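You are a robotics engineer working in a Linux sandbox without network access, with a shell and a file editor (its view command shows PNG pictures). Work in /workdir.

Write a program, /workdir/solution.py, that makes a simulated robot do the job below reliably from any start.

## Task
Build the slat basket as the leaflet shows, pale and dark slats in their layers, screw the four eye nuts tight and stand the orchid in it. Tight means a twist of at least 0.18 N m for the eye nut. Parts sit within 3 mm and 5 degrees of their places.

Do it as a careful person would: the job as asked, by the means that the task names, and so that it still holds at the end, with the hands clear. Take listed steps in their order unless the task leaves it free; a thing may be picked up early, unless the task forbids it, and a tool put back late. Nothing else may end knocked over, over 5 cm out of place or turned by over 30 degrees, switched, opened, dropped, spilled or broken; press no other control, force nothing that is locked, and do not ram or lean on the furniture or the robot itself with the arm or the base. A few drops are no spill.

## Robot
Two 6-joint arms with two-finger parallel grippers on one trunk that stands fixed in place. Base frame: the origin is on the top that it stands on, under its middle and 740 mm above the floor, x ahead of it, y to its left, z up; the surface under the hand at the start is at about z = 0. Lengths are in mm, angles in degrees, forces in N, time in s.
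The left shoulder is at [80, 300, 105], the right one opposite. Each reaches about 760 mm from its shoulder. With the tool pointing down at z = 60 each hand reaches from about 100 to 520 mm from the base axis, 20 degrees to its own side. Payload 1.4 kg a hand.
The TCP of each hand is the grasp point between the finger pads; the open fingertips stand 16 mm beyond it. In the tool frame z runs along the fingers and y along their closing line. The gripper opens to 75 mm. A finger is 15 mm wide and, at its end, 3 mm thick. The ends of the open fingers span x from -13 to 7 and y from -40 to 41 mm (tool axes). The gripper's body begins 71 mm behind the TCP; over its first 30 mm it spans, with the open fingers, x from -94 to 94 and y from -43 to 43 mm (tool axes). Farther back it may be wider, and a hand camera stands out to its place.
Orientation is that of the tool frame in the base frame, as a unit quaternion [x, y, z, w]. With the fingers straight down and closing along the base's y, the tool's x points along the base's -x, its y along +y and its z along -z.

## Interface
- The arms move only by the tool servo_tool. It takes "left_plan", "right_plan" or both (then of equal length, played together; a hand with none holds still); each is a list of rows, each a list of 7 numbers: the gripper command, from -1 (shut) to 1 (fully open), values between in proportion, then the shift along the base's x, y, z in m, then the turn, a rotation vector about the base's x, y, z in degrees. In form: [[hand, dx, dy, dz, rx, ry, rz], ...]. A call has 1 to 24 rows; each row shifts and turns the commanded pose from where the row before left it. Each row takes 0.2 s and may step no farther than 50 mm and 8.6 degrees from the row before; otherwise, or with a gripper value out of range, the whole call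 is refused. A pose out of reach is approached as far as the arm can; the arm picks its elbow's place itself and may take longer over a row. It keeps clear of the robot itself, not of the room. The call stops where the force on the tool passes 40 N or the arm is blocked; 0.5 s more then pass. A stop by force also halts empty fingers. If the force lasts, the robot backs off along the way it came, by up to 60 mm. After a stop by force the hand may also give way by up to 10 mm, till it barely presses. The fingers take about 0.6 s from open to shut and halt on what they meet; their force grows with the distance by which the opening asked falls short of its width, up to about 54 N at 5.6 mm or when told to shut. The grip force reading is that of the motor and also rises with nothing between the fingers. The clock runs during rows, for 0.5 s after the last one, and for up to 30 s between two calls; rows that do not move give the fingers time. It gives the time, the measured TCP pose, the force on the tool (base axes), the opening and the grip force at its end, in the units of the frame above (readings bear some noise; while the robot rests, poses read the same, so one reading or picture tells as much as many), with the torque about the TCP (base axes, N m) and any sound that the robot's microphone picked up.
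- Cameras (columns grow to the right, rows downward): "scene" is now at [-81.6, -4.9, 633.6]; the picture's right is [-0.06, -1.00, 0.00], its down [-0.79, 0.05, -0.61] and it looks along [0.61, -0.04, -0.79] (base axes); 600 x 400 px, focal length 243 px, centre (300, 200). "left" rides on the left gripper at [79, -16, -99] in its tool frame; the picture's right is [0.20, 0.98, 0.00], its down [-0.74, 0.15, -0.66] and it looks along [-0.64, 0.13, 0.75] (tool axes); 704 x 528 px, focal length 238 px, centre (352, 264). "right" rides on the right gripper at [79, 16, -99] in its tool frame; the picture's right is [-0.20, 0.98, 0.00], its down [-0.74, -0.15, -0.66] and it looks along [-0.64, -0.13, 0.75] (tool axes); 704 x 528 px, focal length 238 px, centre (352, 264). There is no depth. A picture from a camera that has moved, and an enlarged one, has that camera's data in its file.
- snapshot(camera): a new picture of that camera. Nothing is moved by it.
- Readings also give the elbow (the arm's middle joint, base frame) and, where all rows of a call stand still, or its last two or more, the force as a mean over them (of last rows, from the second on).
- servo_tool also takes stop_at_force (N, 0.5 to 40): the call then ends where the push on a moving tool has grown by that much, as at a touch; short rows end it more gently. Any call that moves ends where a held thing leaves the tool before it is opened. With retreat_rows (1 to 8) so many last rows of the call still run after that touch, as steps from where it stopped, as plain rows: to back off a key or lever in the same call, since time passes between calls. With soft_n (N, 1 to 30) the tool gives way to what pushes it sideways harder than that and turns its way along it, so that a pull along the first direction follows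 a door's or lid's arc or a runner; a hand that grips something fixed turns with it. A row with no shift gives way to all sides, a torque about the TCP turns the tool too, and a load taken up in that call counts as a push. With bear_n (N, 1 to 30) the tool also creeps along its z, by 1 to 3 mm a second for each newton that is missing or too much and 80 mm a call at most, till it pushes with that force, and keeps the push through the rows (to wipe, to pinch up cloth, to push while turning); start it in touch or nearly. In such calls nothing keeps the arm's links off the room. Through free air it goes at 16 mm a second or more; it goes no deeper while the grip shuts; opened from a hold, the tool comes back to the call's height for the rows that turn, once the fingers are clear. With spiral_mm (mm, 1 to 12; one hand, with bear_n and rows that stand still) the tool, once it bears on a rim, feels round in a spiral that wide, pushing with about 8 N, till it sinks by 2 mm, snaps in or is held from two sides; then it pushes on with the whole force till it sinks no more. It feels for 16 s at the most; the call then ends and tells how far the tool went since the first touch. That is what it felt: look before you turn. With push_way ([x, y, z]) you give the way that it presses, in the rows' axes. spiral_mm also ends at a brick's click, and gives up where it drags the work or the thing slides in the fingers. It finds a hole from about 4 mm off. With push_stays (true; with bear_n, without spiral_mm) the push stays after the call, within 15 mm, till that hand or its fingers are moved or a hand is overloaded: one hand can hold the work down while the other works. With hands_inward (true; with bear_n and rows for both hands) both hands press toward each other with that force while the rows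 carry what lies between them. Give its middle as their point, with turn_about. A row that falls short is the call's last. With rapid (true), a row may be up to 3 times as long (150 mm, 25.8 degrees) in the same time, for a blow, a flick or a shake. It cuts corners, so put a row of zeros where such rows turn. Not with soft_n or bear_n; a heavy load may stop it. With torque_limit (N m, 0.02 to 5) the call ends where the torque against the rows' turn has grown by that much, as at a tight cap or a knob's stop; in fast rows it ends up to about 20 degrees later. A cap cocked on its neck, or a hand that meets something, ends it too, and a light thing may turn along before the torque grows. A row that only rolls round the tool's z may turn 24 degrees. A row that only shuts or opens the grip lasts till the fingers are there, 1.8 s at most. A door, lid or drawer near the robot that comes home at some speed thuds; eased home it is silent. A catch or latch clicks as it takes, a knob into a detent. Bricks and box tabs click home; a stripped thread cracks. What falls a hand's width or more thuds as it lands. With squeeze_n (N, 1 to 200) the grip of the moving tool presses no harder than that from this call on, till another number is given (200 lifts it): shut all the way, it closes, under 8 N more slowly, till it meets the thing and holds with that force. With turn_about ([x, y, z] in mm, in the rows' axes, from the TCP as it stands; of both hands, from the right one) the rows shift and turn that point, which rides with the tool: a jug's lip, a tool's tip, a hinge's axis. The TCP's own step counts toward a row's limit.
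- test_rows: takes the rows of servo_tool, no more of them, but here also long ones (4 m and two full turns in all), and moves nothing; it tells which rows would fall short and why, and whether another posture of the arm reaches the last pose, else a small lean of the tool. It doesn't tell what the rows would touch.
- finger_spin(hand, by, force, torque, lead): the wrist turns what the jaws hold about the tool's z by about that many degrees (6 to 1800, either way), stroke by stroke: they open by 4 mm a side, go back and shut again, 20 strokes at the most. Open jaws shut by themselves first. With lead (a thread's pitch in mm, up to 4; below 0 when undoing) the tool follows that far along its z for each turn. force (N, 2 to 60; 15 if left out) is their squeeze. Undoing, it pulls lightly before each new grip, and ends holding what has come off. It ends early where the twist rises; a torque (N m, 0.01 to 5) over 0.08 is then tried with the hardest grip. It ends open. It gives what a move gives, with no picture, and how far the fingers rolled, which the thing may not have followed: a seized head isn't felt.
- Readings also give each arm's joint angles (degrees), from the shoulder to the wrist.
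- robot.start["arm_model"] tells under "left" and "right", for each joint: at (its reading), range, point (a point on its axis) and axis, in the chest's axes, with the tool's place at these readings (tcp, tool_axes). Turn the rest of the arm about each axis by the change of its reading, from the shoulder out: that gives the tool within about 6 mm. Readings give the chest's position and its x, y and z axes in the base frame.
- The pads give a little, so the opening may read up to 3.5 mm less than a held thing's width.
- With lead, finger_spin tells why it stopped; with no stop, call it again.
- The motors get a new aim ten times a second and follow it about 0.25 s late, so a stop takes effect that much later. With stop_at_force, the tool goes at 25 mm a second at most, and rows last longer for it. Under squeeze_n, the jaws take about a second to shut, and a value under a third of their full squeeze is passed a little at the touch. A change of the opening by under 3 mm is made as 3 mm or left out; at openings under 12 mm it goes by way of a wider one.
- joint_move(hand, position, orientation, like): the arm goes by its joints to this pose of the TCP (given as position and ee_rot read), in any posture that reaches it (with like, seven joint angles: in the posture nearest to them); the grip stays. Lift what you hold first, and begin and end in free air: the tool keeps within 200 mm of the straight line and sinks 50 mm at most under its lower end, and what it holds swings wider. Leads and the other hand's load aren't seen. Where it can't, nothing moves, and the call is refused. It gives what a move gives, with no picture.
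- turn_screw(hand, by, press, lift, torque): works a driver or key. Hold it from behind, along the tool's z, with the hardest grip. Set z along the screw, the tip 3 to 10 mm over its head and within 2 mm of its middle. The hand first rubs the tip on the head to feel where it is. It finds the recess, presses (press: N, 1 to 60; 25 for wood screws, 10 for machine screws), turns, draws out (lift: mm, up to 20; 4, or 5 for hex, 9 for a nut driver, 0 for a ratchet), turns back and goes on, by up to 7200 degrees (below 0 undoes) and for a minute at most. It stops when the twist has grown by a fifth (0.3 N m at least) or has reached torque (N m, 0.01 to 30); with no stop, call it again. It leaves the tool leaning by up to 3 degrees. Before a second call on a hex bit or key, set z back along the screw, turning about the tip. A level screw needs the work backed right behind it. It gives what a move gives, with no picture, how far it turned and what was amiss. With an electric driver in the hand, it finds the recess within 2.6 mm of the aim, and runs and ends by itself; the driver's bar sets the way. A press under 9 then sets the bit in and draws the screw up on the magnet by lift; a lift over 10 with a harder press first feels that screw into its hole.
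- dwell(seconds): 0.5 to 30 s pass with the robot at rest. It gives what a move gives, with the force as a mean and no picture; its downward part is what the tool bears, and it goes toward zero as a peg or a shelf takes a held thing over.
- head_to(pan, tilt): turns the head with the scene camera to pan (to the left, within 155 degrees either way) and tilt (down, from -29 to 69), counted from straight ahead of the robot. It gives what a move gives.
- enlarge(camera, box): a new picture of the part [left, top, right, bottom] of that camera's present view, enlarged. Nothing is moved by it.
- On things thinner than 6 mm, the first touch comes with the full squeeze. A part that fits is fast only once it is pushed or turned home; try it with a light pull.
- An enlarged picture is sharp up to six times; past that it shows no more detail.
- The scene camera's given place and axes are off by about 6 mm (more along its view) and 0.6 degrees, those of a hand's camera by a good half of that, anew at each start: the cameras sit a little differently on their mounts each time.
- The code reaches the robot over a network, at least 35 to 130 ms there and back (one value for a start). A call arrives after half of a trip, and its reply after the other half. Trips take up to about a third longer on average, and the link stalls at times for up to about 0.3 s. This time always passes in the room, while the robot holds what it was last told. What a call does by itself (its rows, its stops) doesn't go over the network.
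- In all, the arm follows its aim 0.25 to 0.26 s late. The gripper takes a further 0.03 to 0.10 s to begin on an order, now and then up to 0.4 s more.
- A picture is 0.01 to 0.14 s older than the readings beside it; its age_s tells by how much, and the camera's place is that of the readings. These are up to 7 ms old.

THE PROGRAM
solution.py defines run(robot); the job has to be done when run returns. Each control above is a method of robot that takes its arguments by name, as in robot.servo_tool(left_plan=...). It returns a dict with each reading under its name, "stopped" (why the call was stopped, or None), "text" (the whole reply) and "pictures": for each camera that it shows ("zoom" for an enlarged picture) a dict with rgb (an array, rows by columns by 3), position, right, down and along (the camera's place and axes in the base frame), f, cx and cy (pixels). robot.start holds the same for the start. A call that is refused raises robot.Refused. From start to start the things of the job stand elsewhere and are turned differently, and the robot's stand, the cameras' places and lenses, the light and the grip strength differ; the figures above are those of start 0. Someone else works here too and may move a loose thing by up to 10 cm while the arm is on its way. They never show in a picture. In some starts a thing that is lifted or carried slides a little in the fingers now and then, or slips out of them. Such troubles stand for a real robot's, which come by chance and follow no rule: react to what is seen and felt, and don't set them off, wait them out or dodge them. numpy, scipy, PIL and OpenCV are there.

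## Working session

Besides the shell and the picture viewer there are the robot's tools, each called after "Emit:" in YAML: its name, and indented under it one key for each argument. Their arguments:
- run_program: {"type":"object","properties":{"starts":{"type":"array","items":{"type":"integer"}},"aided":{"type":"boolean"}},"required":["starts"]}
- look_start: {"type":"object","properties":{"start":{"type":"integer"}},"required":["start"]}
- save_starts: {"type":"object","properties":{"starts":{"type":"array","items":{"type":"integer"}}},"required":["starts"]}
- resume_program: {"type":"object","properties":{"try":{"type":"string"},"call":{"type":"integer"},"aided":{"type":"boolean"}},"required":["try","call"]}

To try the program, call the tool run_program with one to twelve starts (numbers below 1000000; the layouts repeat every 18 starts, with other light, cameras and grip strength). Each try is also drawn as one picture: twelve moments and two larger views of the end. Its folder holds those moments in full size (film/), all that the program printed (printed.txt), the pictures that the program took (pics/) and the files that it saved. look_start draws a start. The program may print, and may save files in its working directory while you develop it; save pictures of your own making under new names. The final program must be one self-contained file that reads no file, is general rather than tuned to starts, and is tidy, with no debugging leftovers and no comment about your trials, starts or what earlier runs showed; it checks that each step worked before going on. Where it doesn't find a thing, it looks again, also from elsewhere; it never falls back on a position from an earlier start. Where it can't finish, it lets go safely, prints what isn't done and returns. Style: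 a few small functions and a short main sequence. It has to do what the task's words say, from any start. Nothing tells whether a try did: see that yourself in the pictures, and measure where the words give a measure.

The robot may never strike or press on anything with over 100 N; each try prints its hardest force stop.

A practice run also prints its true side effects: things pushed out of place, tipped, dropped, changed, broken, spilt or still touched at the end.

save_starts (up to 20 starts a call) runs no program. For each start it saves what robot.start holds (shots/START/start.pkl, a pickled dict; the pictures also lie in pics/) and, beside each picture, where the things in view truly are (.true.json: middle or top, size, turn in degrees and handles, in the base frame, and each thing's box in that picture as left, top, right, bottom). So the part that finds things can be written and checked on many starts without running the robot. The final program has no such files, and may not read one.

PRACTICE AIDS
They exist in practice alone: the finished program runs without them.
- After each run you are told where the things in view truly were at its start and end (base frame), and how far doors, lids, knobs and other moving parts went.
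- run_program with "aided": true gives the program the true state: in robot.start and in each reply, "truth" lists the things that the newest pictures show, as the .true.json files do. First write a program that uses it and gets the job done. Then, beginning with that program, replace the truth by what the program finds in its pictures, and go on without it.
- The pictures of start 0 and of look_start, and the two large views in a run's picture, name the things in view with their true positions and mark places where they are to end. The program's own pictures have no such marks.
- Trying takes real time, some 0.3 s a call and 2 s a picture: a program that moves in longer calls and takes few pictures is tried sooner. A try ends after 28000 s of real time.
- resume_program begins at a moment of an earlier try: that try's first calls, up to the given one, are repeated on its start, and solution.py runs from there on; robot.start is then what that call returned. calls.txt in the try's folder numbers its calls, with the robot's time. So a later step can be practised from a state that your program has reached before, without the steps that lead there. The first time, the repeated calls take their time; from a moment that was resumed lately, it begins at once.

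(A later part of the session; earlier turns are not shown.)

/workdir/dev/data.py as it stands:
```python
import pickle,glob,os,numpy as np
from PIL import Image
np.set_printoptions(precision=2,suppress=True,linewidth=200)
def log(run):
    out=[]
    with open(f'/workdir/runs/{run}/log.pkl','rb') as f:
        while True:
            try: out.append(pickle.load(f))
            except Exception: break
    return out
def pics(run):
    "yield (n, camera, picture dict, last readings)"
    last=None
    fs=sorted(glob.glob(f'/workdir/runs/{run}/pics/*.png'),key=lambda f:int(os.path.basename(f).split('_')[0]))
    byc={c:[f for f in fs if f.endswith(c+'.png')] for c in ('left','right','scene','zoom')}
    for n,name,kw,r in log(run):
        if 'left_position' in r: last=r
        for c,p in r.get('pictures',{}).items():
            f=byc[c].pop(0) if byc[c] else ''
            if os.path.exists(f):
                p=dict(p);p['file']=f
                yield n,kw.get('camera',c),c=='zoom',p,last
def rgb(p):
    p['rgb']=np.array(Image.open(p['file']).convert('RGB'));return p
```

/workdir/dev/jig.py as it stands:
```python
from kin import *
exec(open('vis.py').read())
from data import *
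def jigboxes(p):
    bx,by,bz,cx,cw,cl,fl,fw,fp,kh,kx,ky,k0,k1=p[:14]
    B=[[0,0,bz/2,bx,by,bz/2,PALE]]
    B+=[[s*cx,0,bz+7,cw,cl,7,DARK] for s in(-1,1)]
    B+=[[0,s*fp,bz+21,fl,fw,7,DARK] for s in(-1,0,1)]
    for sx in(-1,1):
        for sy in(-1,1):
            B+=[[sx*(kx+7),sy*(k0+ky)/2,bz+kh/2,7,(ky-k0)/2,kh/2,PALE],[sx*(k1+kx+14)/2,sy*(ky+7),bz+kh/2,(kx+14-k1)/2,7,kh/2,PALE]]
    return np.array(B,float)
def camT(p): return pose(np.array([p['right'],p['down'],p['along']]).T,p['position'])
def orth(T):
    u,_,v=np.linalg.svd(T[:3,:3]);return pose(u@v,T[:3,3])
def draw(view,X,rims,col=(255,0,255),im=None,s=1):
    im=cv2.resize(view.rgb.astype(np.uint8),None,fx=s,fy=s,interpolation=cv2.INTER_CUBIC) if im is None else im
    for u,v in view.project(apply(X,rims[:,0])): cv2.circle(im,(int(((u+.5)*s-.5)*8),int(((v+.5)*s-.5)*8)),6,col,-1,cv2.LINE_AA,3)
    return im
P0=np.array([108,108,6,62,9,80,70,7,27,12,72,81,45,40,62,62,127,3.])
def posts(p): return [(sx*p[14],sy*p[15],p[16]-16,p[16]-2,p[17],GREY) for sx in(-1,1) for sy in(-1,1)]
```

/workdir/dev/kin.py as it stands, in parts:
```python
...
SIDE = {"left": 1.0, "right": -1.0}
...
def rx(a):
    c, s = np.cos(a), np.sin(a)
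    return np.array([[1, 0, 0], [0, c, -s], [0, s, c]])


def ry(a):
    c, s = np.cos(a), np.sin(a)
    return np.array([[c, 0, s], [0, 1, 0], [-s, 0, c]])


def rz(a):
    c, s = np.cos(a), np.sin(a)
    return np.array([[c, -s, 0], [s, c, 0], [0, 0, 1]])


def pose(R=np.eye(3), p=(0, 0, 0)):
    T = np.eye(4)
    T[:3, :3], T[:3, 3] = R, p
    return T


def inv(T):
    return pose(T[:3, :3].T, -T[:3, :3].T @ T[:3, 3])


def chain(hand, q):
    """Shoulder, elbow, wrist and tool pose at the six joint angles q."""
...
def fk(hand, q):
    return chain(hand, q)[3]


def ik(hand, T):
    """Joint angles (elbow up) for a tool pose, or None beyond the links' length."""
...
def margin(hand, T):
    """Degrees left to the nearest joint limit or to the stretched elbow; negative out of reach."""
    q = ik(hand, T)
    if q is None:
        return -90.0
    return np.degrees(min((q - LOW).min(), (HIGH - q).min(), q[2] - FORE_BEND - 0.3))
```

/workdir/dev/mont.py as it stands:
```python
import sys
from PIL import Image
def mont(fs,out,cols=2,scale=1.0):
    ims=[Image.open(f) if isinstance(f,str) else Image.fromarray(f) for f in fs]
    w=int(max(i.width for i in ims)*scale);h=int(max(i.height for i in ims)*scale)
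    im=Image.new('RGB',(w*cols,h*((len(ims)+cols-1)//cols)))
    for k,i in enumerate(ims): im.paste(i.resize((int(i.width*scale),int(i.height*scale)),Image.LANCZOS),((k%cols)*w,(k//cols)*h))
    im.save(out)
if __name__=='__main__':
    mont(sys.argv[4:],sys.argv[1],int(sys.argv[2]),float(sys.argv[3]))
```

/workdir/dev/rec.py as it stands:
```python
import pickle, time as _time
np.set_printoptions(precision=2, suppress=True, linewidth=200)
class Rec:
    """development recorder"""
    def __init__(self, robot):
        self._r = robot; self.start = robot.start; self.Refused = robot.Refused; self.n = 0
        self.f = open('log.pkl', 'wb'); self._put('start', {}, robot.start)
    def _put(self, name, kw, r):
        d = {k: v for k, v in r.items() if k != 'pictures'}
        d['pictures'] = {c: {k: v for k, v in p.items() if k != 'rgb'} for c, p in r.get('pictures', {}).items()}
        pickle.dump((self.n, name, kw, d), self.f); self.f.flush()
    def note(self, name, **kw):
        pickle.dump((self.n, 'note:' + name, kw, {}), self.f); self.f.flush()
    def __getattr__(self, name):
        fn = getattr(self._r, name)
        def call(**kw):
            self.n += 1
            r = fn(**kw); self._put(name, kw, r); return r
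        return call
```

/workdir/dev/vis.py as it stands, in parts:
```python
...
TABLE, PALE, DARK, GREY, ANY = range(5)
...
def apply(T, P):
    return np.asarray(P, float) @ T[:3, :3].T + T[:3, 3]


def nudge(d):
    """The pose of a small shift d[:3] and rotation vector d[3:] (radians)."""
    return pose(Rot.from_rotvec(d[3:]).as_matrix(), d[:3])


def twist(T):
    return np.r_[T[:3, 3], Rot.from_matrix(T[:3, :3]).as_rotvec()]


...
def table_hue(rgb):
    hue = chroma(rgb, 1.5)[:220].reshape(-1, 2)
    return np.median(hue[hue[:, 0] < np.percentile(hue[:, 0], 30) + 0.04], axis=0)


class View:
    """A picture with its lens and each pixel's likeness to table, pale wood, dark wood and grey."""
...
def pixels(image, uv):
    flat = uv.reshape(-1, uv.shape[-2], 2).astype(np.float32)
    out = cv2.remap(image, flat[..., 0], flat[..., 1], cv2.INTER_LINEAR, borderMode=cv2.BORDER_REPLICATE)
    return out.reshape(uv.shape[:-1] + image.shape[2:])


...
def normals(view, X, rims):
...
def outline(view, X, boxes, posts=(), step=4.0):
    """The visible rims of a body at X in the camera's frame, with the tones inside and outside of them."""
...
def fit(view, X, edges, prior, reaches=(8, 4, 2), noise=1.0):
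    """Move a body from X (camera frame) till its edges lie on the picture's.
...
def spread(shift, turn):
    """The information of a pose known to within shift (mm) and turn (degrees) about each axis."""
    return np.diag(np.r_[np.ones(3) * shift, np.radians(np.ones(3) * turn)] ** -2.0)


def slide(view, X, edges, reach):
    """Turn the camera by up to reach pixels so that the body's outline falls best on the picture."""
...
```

View /tmp/a.png

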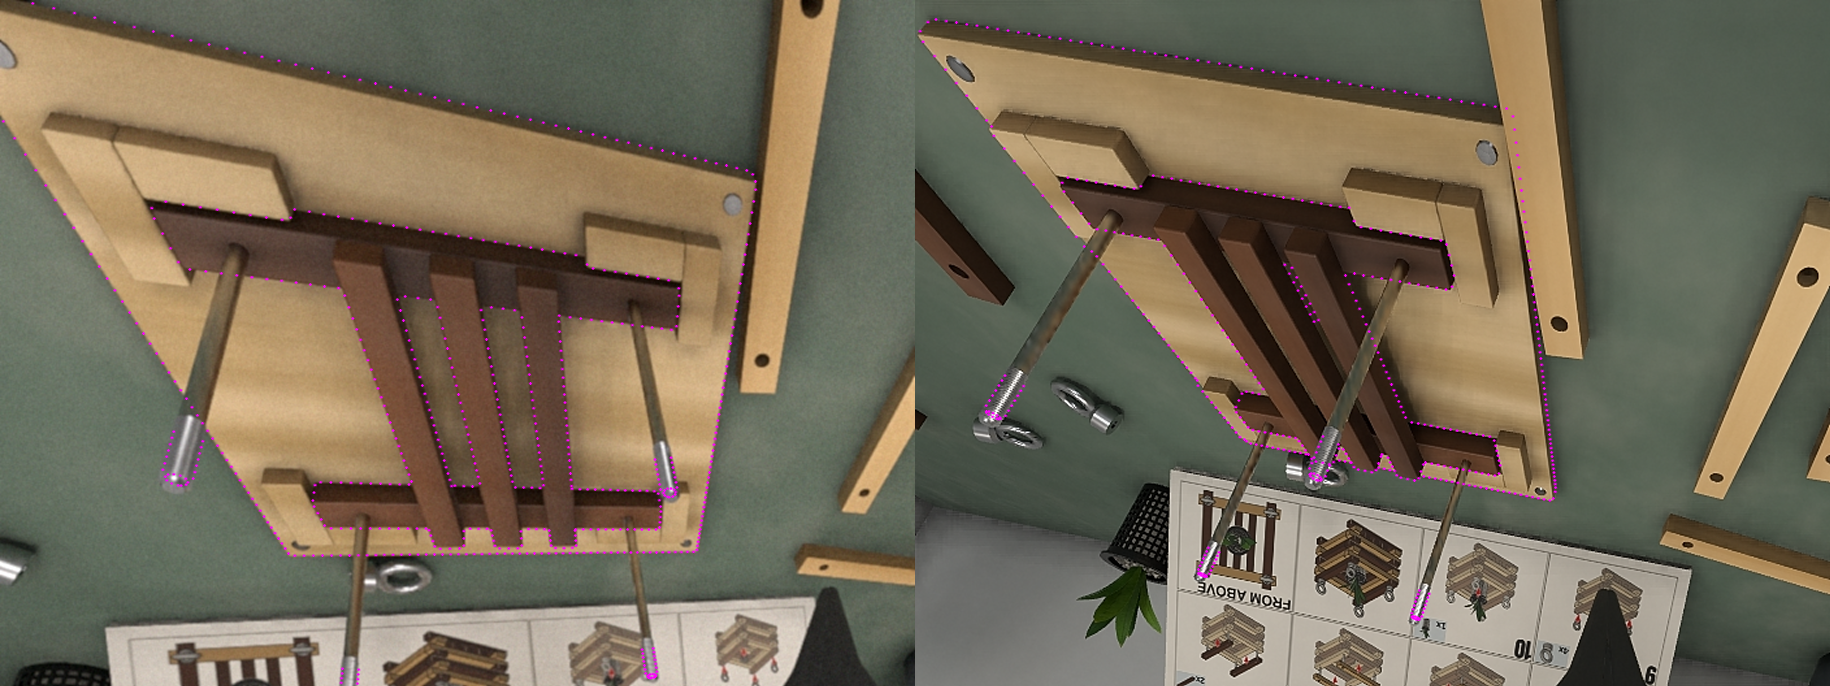

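```bash
cd /workdir/dev; cat > t.py <<'E'
from jig import *
np.set_printoptions(precision=4)
for h in SIDE:
    M=[]
    for s in range(18):
        d=pickle.load(open(f'../shots/{s}/start.pkl','rb'))
        T=fk(h,np.radians(np.delete(d['arm_model'][h]['at'],2)));M.append(twist(inv(T)@orth(camT(d['pictures'][h]))))
    print(h,np.mean(M,0),np.std(M,0))
E
python3 t.py
cat > t2.py <<'E'
from jig import *
p=np.array([108,108,8.5,62,8.5,79.5,70.3,6.3,27,11.5,72.8,81.4,45,40,62,62,129.5,2.75])
out=[]
for run,B in (('006_start0',pose(rz(.007),[378,-102,0])),('006_start18',pose(rz(.007),[378,-102,0]))):
    tint={};prev={}
    for n,c,z,pp,r in pics(run):
        if c=='scene': continue
        rgb(pp)
        if n==0: tint[c]=table_hue(pp['rgb']);continue
        v=View(pp,tint[c]);E=lambda v,X:outline(v,X,jigboxes(p),posts(p))
        if not z:
            best=[]
            for a in (-4,0,4):
                X=pose(rz(np.radians(a)))@inv(orth(camT(pp)))@B
                X=slide(v,X,E,26)
                best.append(fit(v,X,E,spread(10,4),(8,8,5,4,2)))
            X,I,sh=max(best,key=lambda b:b[2]);X1=X
        else:
            X,I,sh=fit(v,X,E,spread(10,4),(4,3,2))
            out.append((run,n,c,orth(camT(pp)),X,I,sh,X1))
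pickle.dump(out,open('fits2.pkl','wb'))
print(np.array([o[6] for o in out]))
d=np.array([twist(inv(o[4])@o[7]) for o in out]);print(d.mean(0)*[1,1,1,57,57,57],d.std(0)*[1,1,1,57,57,57])
E
python3 t2.py
```

```text
left [  78.9548  -16.3236 -100.2008   -0.5998   -0.4883    1.3041] [0.5005 0.3219 0.3793 0.0009 0.0008 0.0008]
right [ 78.9872  16.5231 -99.0795  -0.5153  -0.6328   1.6902] [0.5475 0.4702 0.1584 0.0011 0.0008 0.0008]
[0.8  0.79 0.83 0.82 0.85 0.86 0.72 0.75 0.82 0.79 0.8  0.82 0.8  0.83 0.8  0.67 0.8  0.77 0.78 0.83 0.83 0.76 0.75 0.76 0.8  0.85 0.85 0.79 0.81 0.87 0.77 0.85 0.8  0.72 0.79 0.82 0.81 0.85 0.78
 0.86 0.7  0.83 0.77 0.72 0.79 0.79 0.82 0.83 0.85 0.87 0.7  0.78 0.82 0.79 0.83 0.82 0.79 0.82 0.8  0.66 0.81 0.76 0.76 0.82 0.84 0.78 0.75 0.73 0.79 0.84 0.87 0.79 0.8  0.85 0.76 0.85 0.78 0.73
 0.79 0.8  0.8  0.87 0.78 0.85 0.72 0.83 0.75 0.72]
[ 0.66 -0.14 -0.67 -0.02 -0.16 -0.03] [1.22 1.6  1.45 0.15 0.29 0.1 ]
```

```bash
cd /workdir/dev; cat > t.py <<'E'
from jig import *
from scipy.optimize import least_squares
F=pickle.load(open('fits2.pkl','rb'))
def torques(h,q):
    def U(q):
        s,e,w,T=chain(h,q)
        return 9.81e-3*(1.4*(s[2]+e[2])/2+1.0*(e[2]+w[2])/2+.4*w[2]+.4*apply(T,[-44,0,-166])[2]+.7*apply(T,[-35,0,-95])[2])
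    return np.array([(U(q-1e-4*e)-U(q+1e-4*e))/2e-4 for e in np.eye(6)])
for run in ('006_start0','006_start18'):
    L=log(run);D=[]
    for r_,n,c,C,X,I,sh,X1 in F:
        if r_!=run: continue
        rd=[l[3] for l in L if l[0]<n and 'left_position' in l[3]]
        q=np.radians(np.delete(rd[-1][c+'_joint angles'],2));T=fk(c,q)
        qp=next(np.radians(np.delete(x[c+'_joint angles'],2)) for x in rd[::-1] if np.abs(np.delete(x[c+'_joint angles'],2)-np.degrees(q)).max()>2)
        D.append((c,C,X,q,inv(T)@C,torques(c,q),np.sign(q-qp)))
    M={h:nudge(np.mean([twist(d[4]) for d in D if d[0]==h],0)) for h in SIDE}
    print(run,[np.std([twist(d[4]) for d in D if d[0]==h],0) for h in SIDE])
    for use in ((1,0,0,0),(1,1,0,0),(1,1,1,0),(1,1,1,1)):
        def res(x):
            B=pose(rz(x[2]),[x[0],x[1],0]);out=[]
            for c,C,X,q,_,tau,sg in D:
                y=x[3:33] if c=='left' else x[33:]
                q=ik(c,C@inv(M[c]))
                qq=q+np.radians(y[:6]+use[1]*y[6:12]*tau+use[2]*y[12:18]*np.tanh(tau/.05)+use[3]*y[18:24]*sg)
                Ct=fk(c,qq)@M[c]@nudge(np.r_[y[24:27],np.radians(y[27:30])])
                e=twist(X@inv(inv(Ct)@B));out+=list(e*[1,1,1,200,200,200])
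            for y in (x[3:33],x[33:]): out+=list(y/np.r_[[3]*6,[2]*6,[1]*12,[3]*3,[.4]*3]*.7)
            return np.array(out)
        r=least_squares(res,np.r_[378,-102,0,np.zeros(60)])
        e=r.fun[:-60].reshape(-1,6);print(use,r.x[:3],e.std(0)/[1,1,1,3.5,3.5,3.5])
        if use[2]:
          for y in (r.x[3:33],r.x[33:]): print('   off',y[:6],'sag',y[6:12],'g-play',y[12:18],'dir',y[18:24],'cam',y[24:])
E
python3 t.py
```

```text
006_start0 [array([0.21, 0.23, 0.17, 0.  , 0.  , 0.  ]), array([0.34, 0.2 , 0.24, 0.  , 0.  , 0.  ])]
(1, 0, 0, 0) [ 375.21 -103.69   -0.  ] [0.78 1.35 1.   0.18 0.18 0.13]
(1, 1, 0, 0) [ 374.49 -102.67    0.  ] [0.72 1.3  0.88 0.19 0.15 0.12]
(1, 1, 1, 0) [ 374.51 -102.64    0.  ] [0.71 1.3  0.87 0.19 0.15 0.13]
   off [-0.7  -0.45  0.46  1.53 -0.62 -1.83] sag [-0.    0.07  0.02  0.08  1.1   0.06] g-play [ 0.   -0.05  0.05  0.17 -0.09  0.3 ] dir [-0. -0.  0.  0.  0. -0.] cam [ 0.72  0.84  7.79 -0.11 -0.19 -0.18]
   off [-0.35  0.2  -3.48  2.07 -0.92  1.84] sag [-0.    0.04  0.58  0.41  1.42 -0.01] g-play [-0.   -0.09 -0.39  0.23 -0.02 -0.05] dir [-0.  0. -0. -0. -0.  0.] cam [ 1.35 -1.15 -2.67  0.08 -0.06 -0.08]
(1, 1, 1, 1) [ 374.29 -102.85   -0.  ] [0.62 1.25 0.82 0.19 0.13 0.13]
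   off [-0.66 -0.46  0.45  1.37 -0.55 -1.85] sag [0.   0.08 0.03 0.32 0.61 0.05] g-play [ 0.   -0.05  0.05  0.15 -0.01  0.23] dir [-0.09 -0.04  0.01  0.05 -0.07 -0.05] cam [ 0.63  1.08  7.49 -0.17 -0.26 -0.24]
   off [-0.37  0.13 -3.35  2.01 -0.91  1.87] sag [-0.    0.05  0.57  0.45  0.93 -0.03] g-play [ 0.   -0.1  -0.37  0.22  0.01 -0.15] dir [-0.1  -0.05 -0.11 -0.08 -0.03 -0.03] cam [ 1.49 -1.03 -2.85  0.1  -0.08 -0.11]
006_start18 [array([0.21, 0.27, 0.21, 0.  , 0.  , 0.  ]), array([0.31, 0.18, 0.2 , 0.  , 0.  , 0.  ])]
(1, 0, 0, 0) [ 375.57 -103.13    0.  ] [0.76 1.5  1.01 0.18 0.17 0.13]
(1, 1, 0, 0) [ 374.89 -102.19    0.  ] [0.7  1.48 0.9  0.19 0.14 0.12]
(1, 1, 1, 0) [ 374.88 -102.17    0.  ] [0.7  1.47 0.9  0.19 0.14 0.12]
   off [-0.84 -0.41  0.2   1.63 -0.65 -2.  ] sag [-0.    0.06  0.07  0.13  1.14  0.01] g-play [ 0.   -0.05  0.02  0.18 -0.07  0.08] dir [-0. -0.  0. -0.  0.  0.] cam [-0.85  1.5   6.51  0.17 -0.36 -0.24]
   off [-0.18  0.3  -3.08  2.17 -0.97  2.17] sag [0.   0.03 0.44 0.55 1.63 0.01] g-play [-0.    0.04 -0.34  0.24 -0.05  0.08] dir [ 0.  0. -0. -0. -0.  0.] cam [  0.4   -1.37 -10.4    0.03   0.03   0.03]
(1, 1, 1, 1) [ 374.66 -102.49    0.  ] [0.63 1.44 0.82 0.18 0.11 0.13]
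   off [-0.78 -0.39  0.32  1.47 -0.58 -2.02] sag [0.   0.07 0.03 0.45 0.57 0.  ] g-play [ 0.   -0.04  0.04  0.16  0.01 -0.  ] dir [-0.09 -0.03  0.03  0.06 -0.05 -0.07] cam [-0.91  1.49  6.3   0.14 -0.42 -0.29]
   off [-0.21  0.2  -2.63  2.2  -0.97  2.2 ] sag [ 0.    0.03  0.36  0.42  1.   -0.01] g-play [ 0.    0.04 -0.29  0.24 -0.01 -0.  ] dir [-0.11 -0.04 -0.1  -0.12 -0.05 -0.02] cam [  0.49  -1.25 -10.58   0.05  -0.01  -0.01]
```

```bash
cd /workdir/dev; cat > base.py <<'E'
def read(r,h):
    return pose(Rot.from_quat(r[h+'_ee_rot']).as_matrix(), r[h+'_position'])
def tool(p,yaw,tilt,lean=0): return pose(rz(np.radians(yaw))@ry(np.radians(180-tilt))@rx(np.radians(lean)),p)
def to_rows(Ts,g): return [[g,*((b[:3,3]-a[:3,3])/1000).tolist(),*Rot.from_matrix(b[:3,:3]@a[:3,:3].T).as_rotvec(degrees=True).tolist()] for a,b in zip(Ts,Ts[1:])]
def joint_rows(h,A,B,g,step=45):
    qa,qb=ik(h,A),ik(h,B)
    for n in range(1,200):
        rows=to_rows([A]+[fk(h,qa+(qb-qa)*k/n) for k in range(1,n+1)],g)
        if all(np.linalg.norm(r[1:4])<step/1000 and np.linalg.norm(r[4:])<8 for r in rows): return rows
OFF={'left':[-0.7,-0.35,0.46,1.55,-0.6,-1.8],'right':[-0.35,0.3,-2.7,2.3,-0.92,1.84]}
class A:
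    def __init__(s,robot,h): s.r=robot;s.h=h;s.cmd=read(robot.start,h);s.g=1;s.last=robot.start
    def true(s): return fk(s.h,ik(s.h,read(s.last,s.h))+np.radians(OFF[s.h]))
    def send(s,rows,**kw):
        for i in range(0,len(rows),24):
            s.last=r=s.r.servo_tool(**{s.h+'_plan':rows[i:i+24]},**kw)
            if r['stopped']: print(r['stopped']);s.cmd=read(r,s.h);return False
        return True
    def go(s,T,g=None,step=45,**kw):
        s.g=s.g if g is None else g
        assert margin(s.h,T)>0,T
        T=fk(s.h,ik(s.h,T)-np.radians(OFF[s.h]))
        if s.send(joint_rows(s.h,s.cmd,T,s.g,step)+[[s.g,0,0,0,0,0,0]],**kw): s.cmd=T;return True
    def grip(s,g,**kw): s.g=g;s.send([[g,0,0,0,0,0,0]]*4,**kw);print('grip',s.last[s.h+'_width'],s.last[s.h+'_grasp_force'])
    def zoom(s,P,k,cam=None):
        p=s.r.snapshot(camera=cam or s.h)['pictures'][cam or s.h];d=np.array(P)-p['position'];H,W=p['rgb'].shape[:2]
        u,v=[p[c]+p['f']*(d@p[a])/(d@p['along']) for c,a in(('cx','right'),('cy','down'))]
        w,h=W/k/2,H/k/2;u=np.clip(u,w,W-w);v=np.clip(v,h,H-h)
        s.r.enlarge(camera=cam or s.h,box=[int(u-w),int(v-h),int(u+w),int(v+h)])
E
cat > e3.py <<'E'
def run(robot):
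    robot=Rec(robot);R,L=A(robot,'right'),A(robot,'left')
    R.go(tool([200,-500,200],-30,20))
    # gripper seen by the scene camera
    for T,g in ((tool([250,-60,330],90,80,-30),0),(tool([250,-60,330],80,70,0),0),(tool([230,-100,300],60,60,20),-1)):
        if margin('right',T)<1: print('skip');continue
        R.go(T,g);R.zoom((T@[-20,0,-40,1])[:3],2.5,'scene');R.zoom(T[:3,3],6,'scene')
    R.go(tool([330,-400,200],0,20),1)
    for T in (tool([440,-420,90],0,10),tool([440,-400,70],40,10),tool([450,-440,70],-50,20)):
        R.go(T);R.zoom([475,-350,10],5);R.zoom([435,-462,10],5);R.zoom([612,-359,70],3)
    R.go(tool([298,-364,70],-5,20),-0.1);R.zoom([298,-364,7],2)
    R.go(tool([298,-364,35],-5,20));R.zoom([298,-364,7],2)
    R.go(tool([298,-364,0],-5,20),step=4,stop_at_force=6);print(R.true()[:3,3],R.last['right_contact_force'])
    T=R.true();T[2,3]+=2;R.go(T);print(R.true()[:3,3]);R.zoom([298,-364,7],2)
    R.grip(-1);R.go(tool([298,-364,170],-5,20));R.zoom(R.true()[:3,3]+[0,0,-20],2)
    for T in (tool([374.5,-164.6,155],0,20),tool([374.5,-40.6,155],0,20),tool([312.5,-102.6,155],90,20),tool([436.5,-102.6,155],90,20)):
        print(margin('right',T))
        if margin('right',T)<1: continue
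        R.go(T);R.zoom(R.true()[:3,3]+[0,0,-30],2)
E
cat kin.py rec.py base.py e3.py > ../solution.py
```

```text
(no output)
```

Emit:
run_program:
  starts: [0]

```text
start 0: the program ran to its end; ended at 42 s after 59 calls; force stops 0; side effects: sb slat is still touched; picture: runs/007_start0/film.png
truly, at the start (base frame, mm): pale slat middle [278.0, 14.0, 7.0], turned 4.0 degrees; pale slat middle [362.0, 109.0, 7.0], turned -6.0 degrees; pale slat middle [331.0, 155.0, 7.0], turned 2.0 degrees; pale slat middle [302.0, 203.0, 7.0], turned 179.0 degrees; dark slat middle [182.0, -151.0, 7.0], turned -82.0 degrees; dark slat middle [311.0, -293.0, 7.0], turned -9.0 degrees; dark slat middle [298.0, -364.0, 7.0], turned -5.0 degrees; dark slat middle [266.0, -424.0, 7.0], turned -5.0 degrees; pale slat middle [270.0, 254.0, 7.0], turned 10.0 degrees; pale slat middle [363.0, 314.0, 7.0], turned -3.0 degrees; pale slat middle [426.0, 399.0, 7.0], turned 1.0 degrees; pale slat middle [511.0, 158.0, 7.0], turned -101.0 degrees; dark slat middle [262.0, -506.0, 7.0], turned 178.0 degrees; dark slat middle [472.0, -551.0, 7.0], turned 10.0 degrees; basket orchid middle [612.0, -359.0, 72.0], turned -1.0 degrees; eye nut middle [539.0, -442.0, 7.0], turned 162.0 degrees
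truly, at the end (base frame, mm): pale slat middle [261.0, 14.0, 7.0], turned 7.0 degrees; pale slat middle [362.0, 109.0, 7.0], turned -6.0 degrees; pale slat middle [331.0, 155.0, 7.0], turned 2.0 degrees; pale slat middle [302.0, 203.0, 7.0], turned 179.0 degrees; dark slat middle [182.0, -151.0, 7.0], turned -82.0 degrees; dark slat middle [311.0, -293.0, 7.0], turned -9.0 degrees; dark slat middle [434.0, -100.0, 135.0], turned 90.0 degrees; pale slat middle [270.0, 254.0, 7.0], turned 10.0 degrees; pale slat middle [363.0, 314.0, 7.0], turned -3.0 degrees; pale slat middle [426.0, 399.0, 7.0], turned 1.0 degrees; pale slat middle [511.0, 158.0, 7.0], turned -101.0 degrees; dark slat middle [262.0, -506.0, 7.0], turned 178.0 degrees; dark slat middle [472.0, -551.0, 7.0], turned 10.0 degrees; basket orchid middle [612.0, -359.0, 72.0], turned -1.0 degrees; eye nut middle [480.0, -330.0, 7.0], turned -37.0 degrees; eye nut middle [508.0, -173.0, 7.0], turned 159.0 degrees
skip
stopped in row 4 (right hand): the force on the tool changed by as much as was asked; the commanded pose now lies on the row's line, as far along as the tool got
[ 298.08 -363.84   28.6 ] [-0.3, -0.1, 1.2]
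[ 297.76 -363.62   29.11]
grip 17.0 54.0
23.318064093194632
15.142776016955025
16.728851858378327
3.692893273033293
```

```bash
cd /workdir/dev; d=$(ls -d ../runs/* | tail -1); echo $d; ls $d/pics | grep png | tr '\n' ' '; z=($(ls $d/pics/*zoom.png)); python3 mont.py /tmp/a.png 3 0.9 ${z[@]:0:6}; python3 mont.py /tmp/b.png 3 0.7 ${z[@]:6:9}
```

```text
../runs/007_start0
000_left.png 000_right.png 000_scene.png 004_scene.png 005_zoom.png 006_scene.png 007_zoom.png 009_scene.png 010_zoom.png 011_scene.png 012_zoom.png 015_right.png 016_zoom.png 017_right.png 018_zoom.png 020_right.png 021_zoom.png 023_right.png 024_zoom.png 025_right.png 026_zoom.png 027_right.png 028_zoom.png 031_right.png 032_zoom.png 033_right.png 034_zoom.png 035_right.png 036_zoom.png 038_right.png 039_zoom.png 041_right.png 042_zoom.png 046_right.png 047_zoom.png 050_right.png 052_zoom.png 054_right.png 055_zoom.png 057_right.png 058_zoom.png 061_right.png 062_zoom.png 064_right.png 065_zoom.png 
```

View /tmp/a.png

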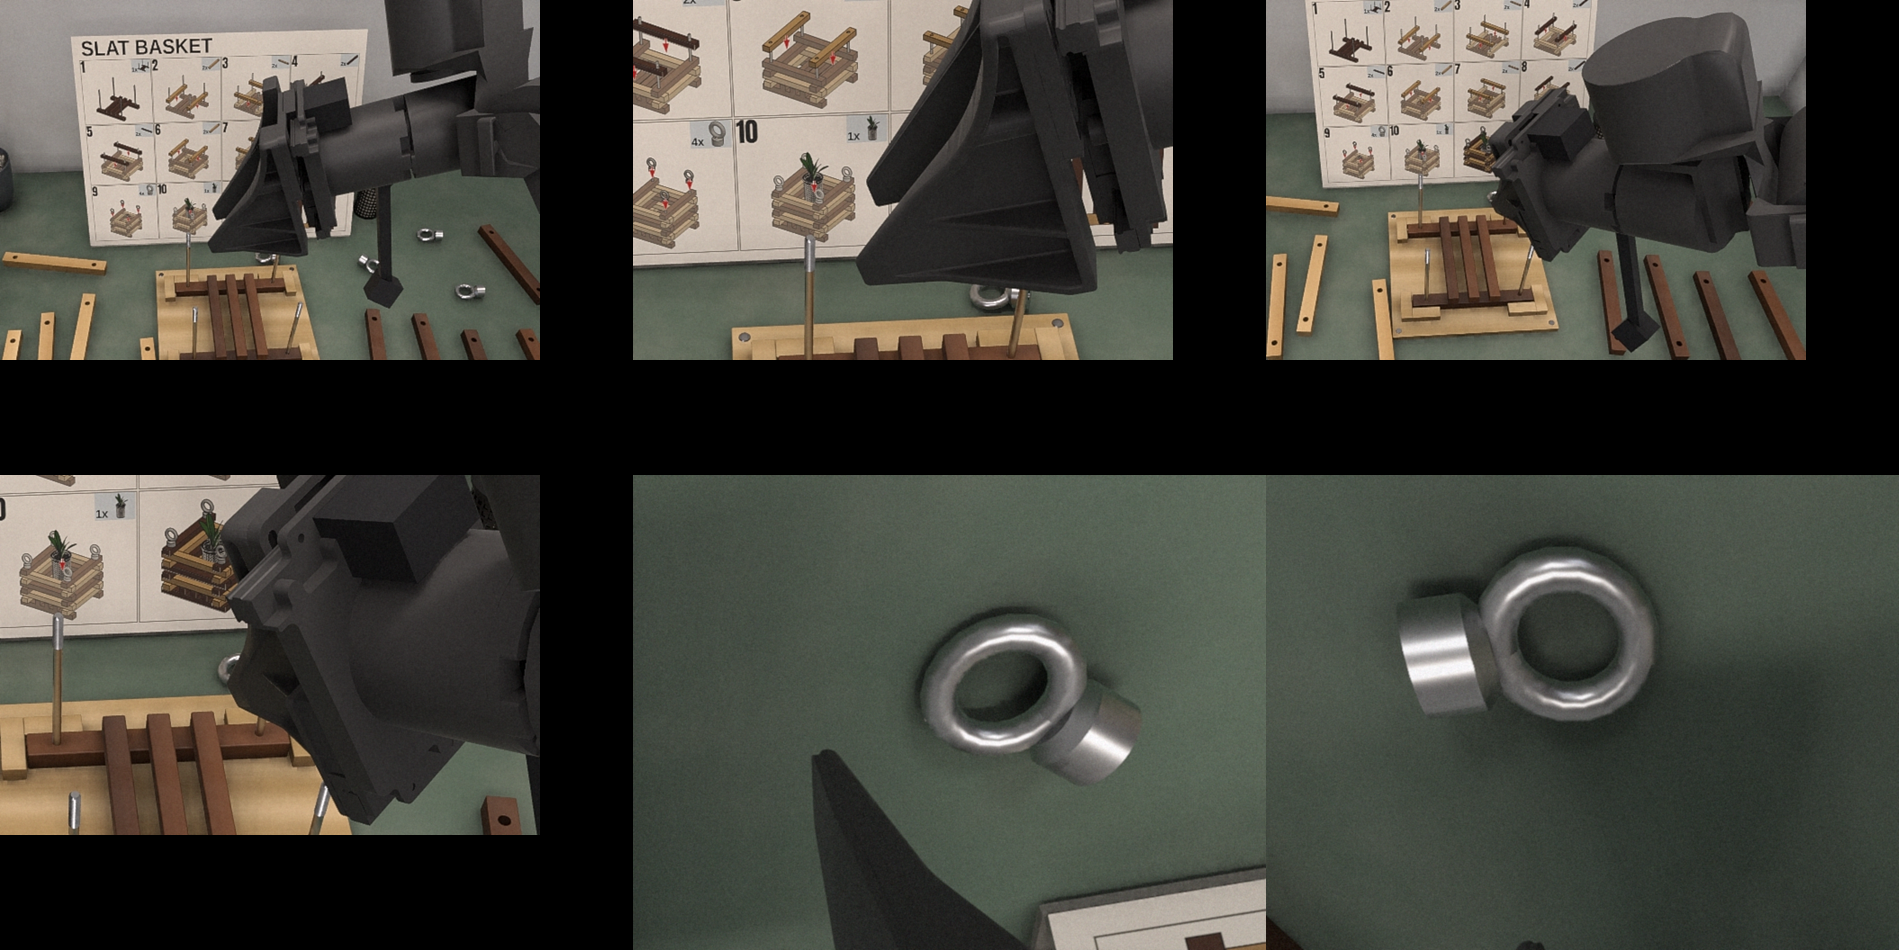

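View /tmp/b.png

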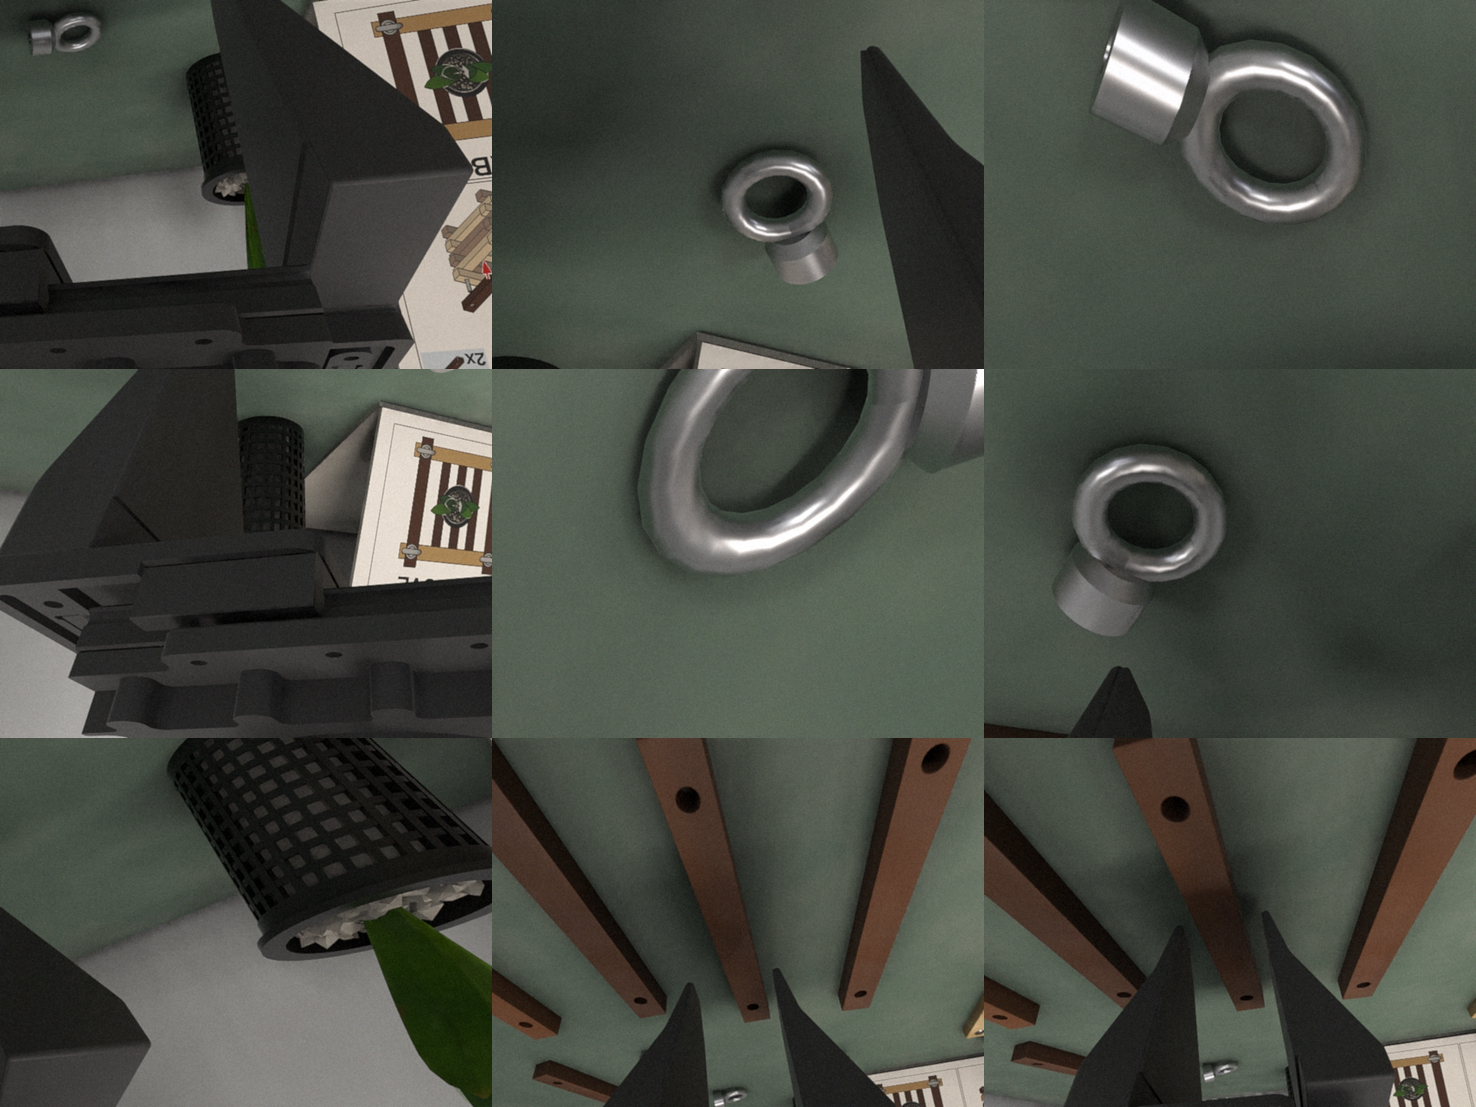

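```bash
cd /workdir/dev; p=../runs/007_start0/pics; python3 mont.py /tmp/a.png 3 0.85 $p/054_right.png $p/057_right.png $p/064_right.png $p/055_zoom.png $p/058_zoom.png $p/065_zoom.png
```

```text
(no output)
```

View /tmp/a.png

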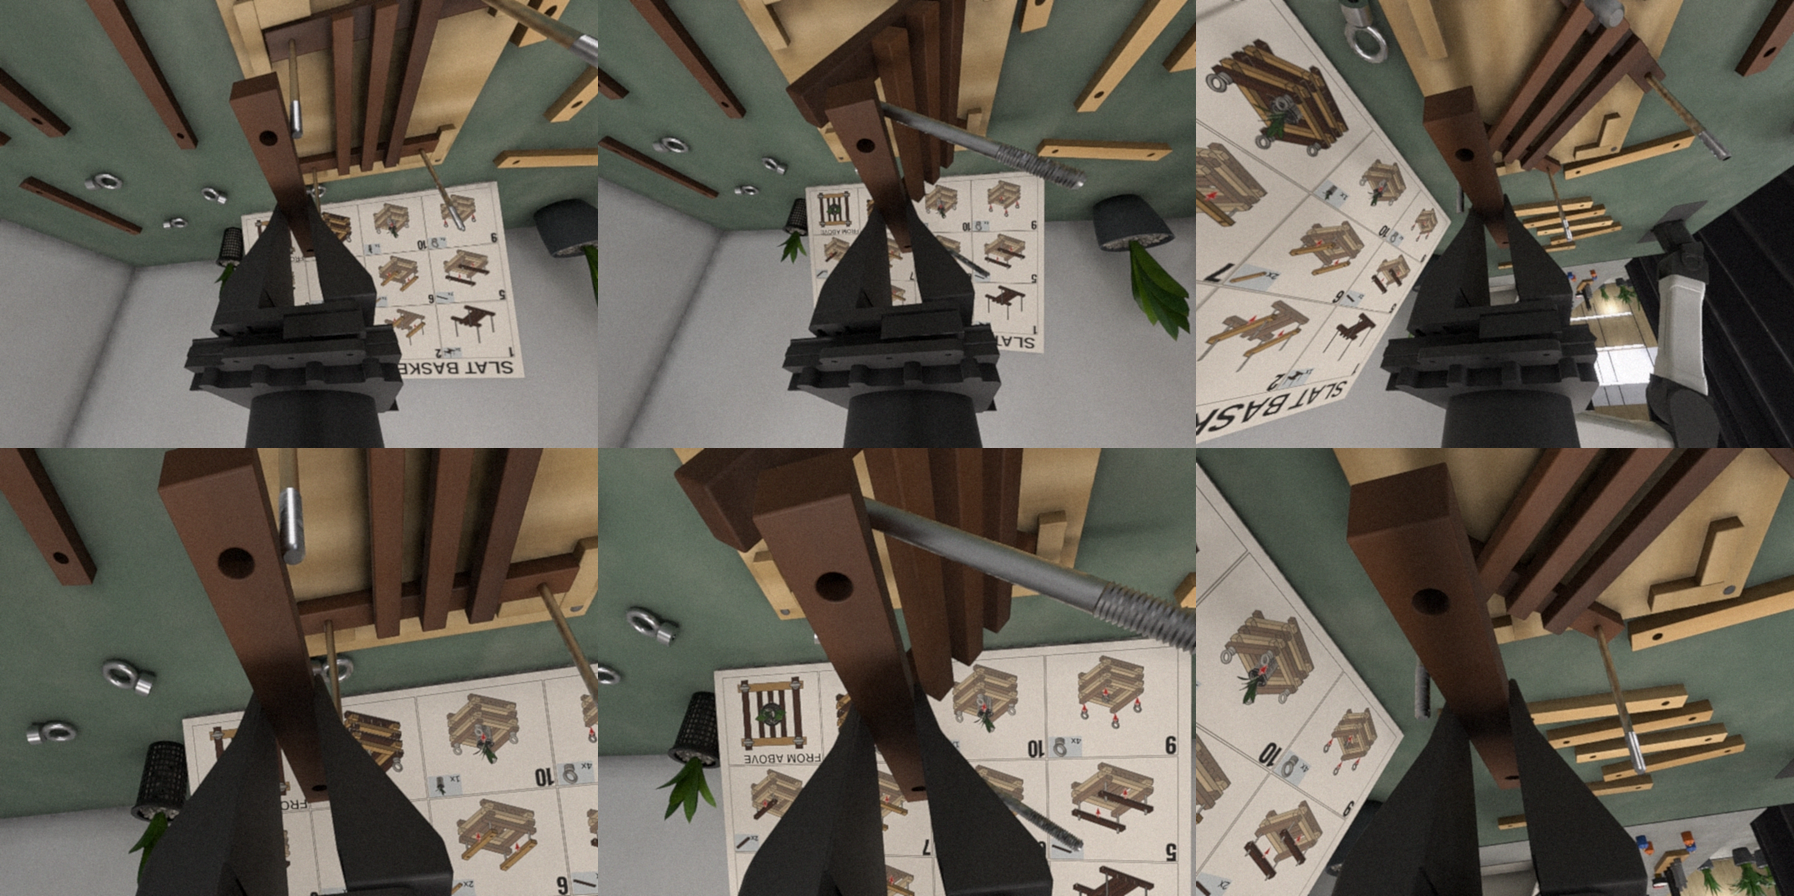

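```bash
cd /workdir/dev; cat > t.py <<'E'
from jig import *
import matplotlib
E
python3 t.py 2>&1 | tail -1; cat > t.py <<'E'
from jig import *
F=pickle.load(open('fits2.pkl','rb'))
np.set_printoptions(precision=0,suppress=True,linewidth=220)
p=np.array([108,108,8.5,62,8.5,79.5,70.3,6.3,27,11.5,72.8,81.4,45,40,62,62,129.5,2.75])
for run in ('006_start0','006_start18'):
  tint={}
  for n,c,z,pp,r in pics(run):
    if c=='scene': continue
    if n==0: tint[c]=table_hue(rgb(pp)['rgb']);continue
    if n+(0 if z else 1) not in (12,134): continue
    X=[f[4] for f in F if f[0]==run and f[1]==n+(0 if z else 1)][0]
    v=View(rgb(pp),tint[c]);rims,i,o=outline(v,X,jigboxes(p),step=1)
    P,uv,nn=normals(v,X,rims)
    for name,m in (('boardtop',(i==PALE)&(o==TABLE)&(rims[:,0,2]>5)&(rims[:,1,1]==1)),('boardbot',(i==PALE)&(o==TABLE)&(rims[:,0,2]<1)&(rims[:,1,1]==1))):
        if m.sum()<5: continue
        pr=np.median(pixels(v.rgb,uv[m][:,None]+np.arange(-5,5.1,.5)[:,None]*nn[m][:,None]),0)
        print(run,c,z,name,m.sum());print(pr[:,0]);print(pr[:,1])
E
python3 t.py
```

```text
ModuleNotFoundError: No module named 'matplotlib'
006_start0 right False boardtop 216
[156. 157. 156. 154. 152. 155. 158. 157. 153. 142. 126. 109.  96.  87.  83.  82.  81.  82.  82.  83.  83.]
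[128. 128. 128. 126. 124. 127. 130. 132. 128. 122. 112. 101.  93.  89.  88.  89.  89.  91.  91.  92.  91.]
006_start0 right False boardbot 216
[161. 162. 163. 162. 157. 146. 129. 108.  89.  79.  75.  78.  80.  81.  81.  81.  80.  81.  81.  83.  84.]
[132. 133. 134. 135. 131. 122. 107.  90.  75.  69.  69.  75.  80.  84.  86.  87.  88.  88.  89.  90.  91.]
006_start0 right True boardtop 216
[162. 165. 165. 165. 165. 166. 165. 162. 155. 142. 125. 108.  94.  86.  83.  82.  82.  82.  82.  82.  82.]
[134. 135. 134. 135. 135. 136. 136. 135. 131. 123. 111. 100.  92.  88.  87.  88.  90.  90.  91.  91.  91.]
006_start0 right True boardbot 216
[158. 149. 132. 113.  95.  82.  76.  73.  73.  72.  73.  73.  75.  75.  75.  76.  76.  76.  77.  78.  79.]
[131. 122. 109.  91.  76.  66.  62.  60.  61.  63.  65.  69.  73.  75.  78.  80.  81.  82.  83.  84.  85.]
006_start0 left False boardtop 168
[172. 184. 182. 177. 178. 177. 178. 179. 181. 168. 134. 108.  97.  96.  96.  95.  95.  95.  95.  95.  95.]
[142. 155. 155. 152. 148. 147. 149. 153. 159. 151. 124. 103.  98. 102. 105. 106. 106. 106. 106. 106. 106.]
006_start0 left False boardbot 216
[71. 72. 74. 75. 74. 73. 72. 71. 69. 71. 75. 77. 76. 77. 79. 79. 80. 82. 84. 85. 86.]
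[58. 61. 63. 64. 63. 63. 63. 63. 64. 69. 77. 81. 82. 85. 86. 87. 88. 90. 92. 93. 94.]
006_start0 left True boardtop 165
[162. 163. 162. 161. 162. 163. 165. 167. 165. 148. 112.  88.  81.  82.  83.  82.  82.  82.  82.  82.  82.]
[133. 135. 134. 134. 134. 137. 140. 143. 145. 133. 104.  86.  84.  89.  92.  93.  93.  93.  92.  93.  93.]
006_start0 left True boardbot 216
[67. 68. 68. 67. 67. 67. 65. 62. 56. 52. 52. 55. 59. 64. 67. 69. 70. 72. 73. 74. 75.]
[57. 57. 58. 58. 57. 58. 58. 57. 53. 51. 54. 59. 64. 69. 73. 75. 77. 79. 80. 81. 83.]
006_start18 right False boardtop 216
[175. 174. 174. 172. 170. 176. 178. 177. 171. 160. 144. 127. 112. 102.  97.  94.  94.  93.  93.  93.  93.]
[142. 142. 141. 139. 137. 143. 146. 146. 144. 137. 127. 115. 106. 101.  99. 100. 101. 102. 102. 102. 102.]
006_start18 right False boardbot 216
[181. 181. 180. 178. 172. 161. 144. 123. 104.  92.  87.  88.  90.  91.  91.  91.  91.  92.  93.  94.  95.]
[147. 147. 147. 146. 142. 132. 118. 101.  86.  79.  79.  83.  89.  93.  95.  96.  97.  98.  99. 101. 102.]
006_start18 right True boardtop 216
[184. 189. 191. 191. 191. 192. 190. 186. 177. 163. 145. 127. 112. 103.  98.  96.  96.  95.  95.  95.  95.]
[149. 153. 154. 155. 156. 157. 156. 154. 149. 140. 128. 116. 107. 103. 102. 102. 103. 104. 104. 104. 105.]
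006_start18 right True boardbot 216
[181. 170. 154. 134. 113.  98.  89.  86.  84.  83.  84.  85.  85.  86.  87.  87.  88.  89.  90.  90.  91.]
[148. 139. 125. 109.  91.  78.  72.  70.  70.  72.  74.  78.  82.  86.  89.  91.  93.  94.  95.  96.  98.]
006_start18 left False boardtop 167
[158. 178. 178. 174. 172. 173. 173. 175. 176. 166. 138. 112. 100.  95.  93.  93.  92.  92.  92.  94.  93.]
[128. 150. 149. 146. 143. 141. 143. 147. 151. 146. 125. 106.  99.  99. 100. 101. 102. 101. 101. 101. 101.]
006_start18 left False boardbot 216
[74. 75. 76. 77. 76. 75. 74. 73. 73. 74. 78. 79. 79. 79. 81. 81. 82. 83. 85. 86. 87.]
[59. 61. 63. 64. 64. 63. 64. 65. 67. 71. 78. 82. 84. 86. 87. 88. 89. 91. 92. 94. 95.]
006_start18 left True boardtop 164
[165. 166. 167. 167. 166. 165. 167. 168. 165. 150. 122. 102.  91.  87.  86.  86.  86.  86.  86.  86.  86.]
[136. 137. 137. 137. 137. 137. 141. 143. 142. 132. 110.  96.  91.  91.  93.  94.  95.  95.  95.  95.  95.]
006_start18 left True boardbot 216
[69. 69. 69. 69. 68. 67. 66. 62. 57. 55. 55. 58. 62. 66. 69. 71. 72. 74. 75. 76. 77.]
[58. 58. 58. 58. 58. 58. 58. 56. 54. 53. 56. 60. 67. 71. 74. 76. 78. 80. 81. 82. 83.]
```

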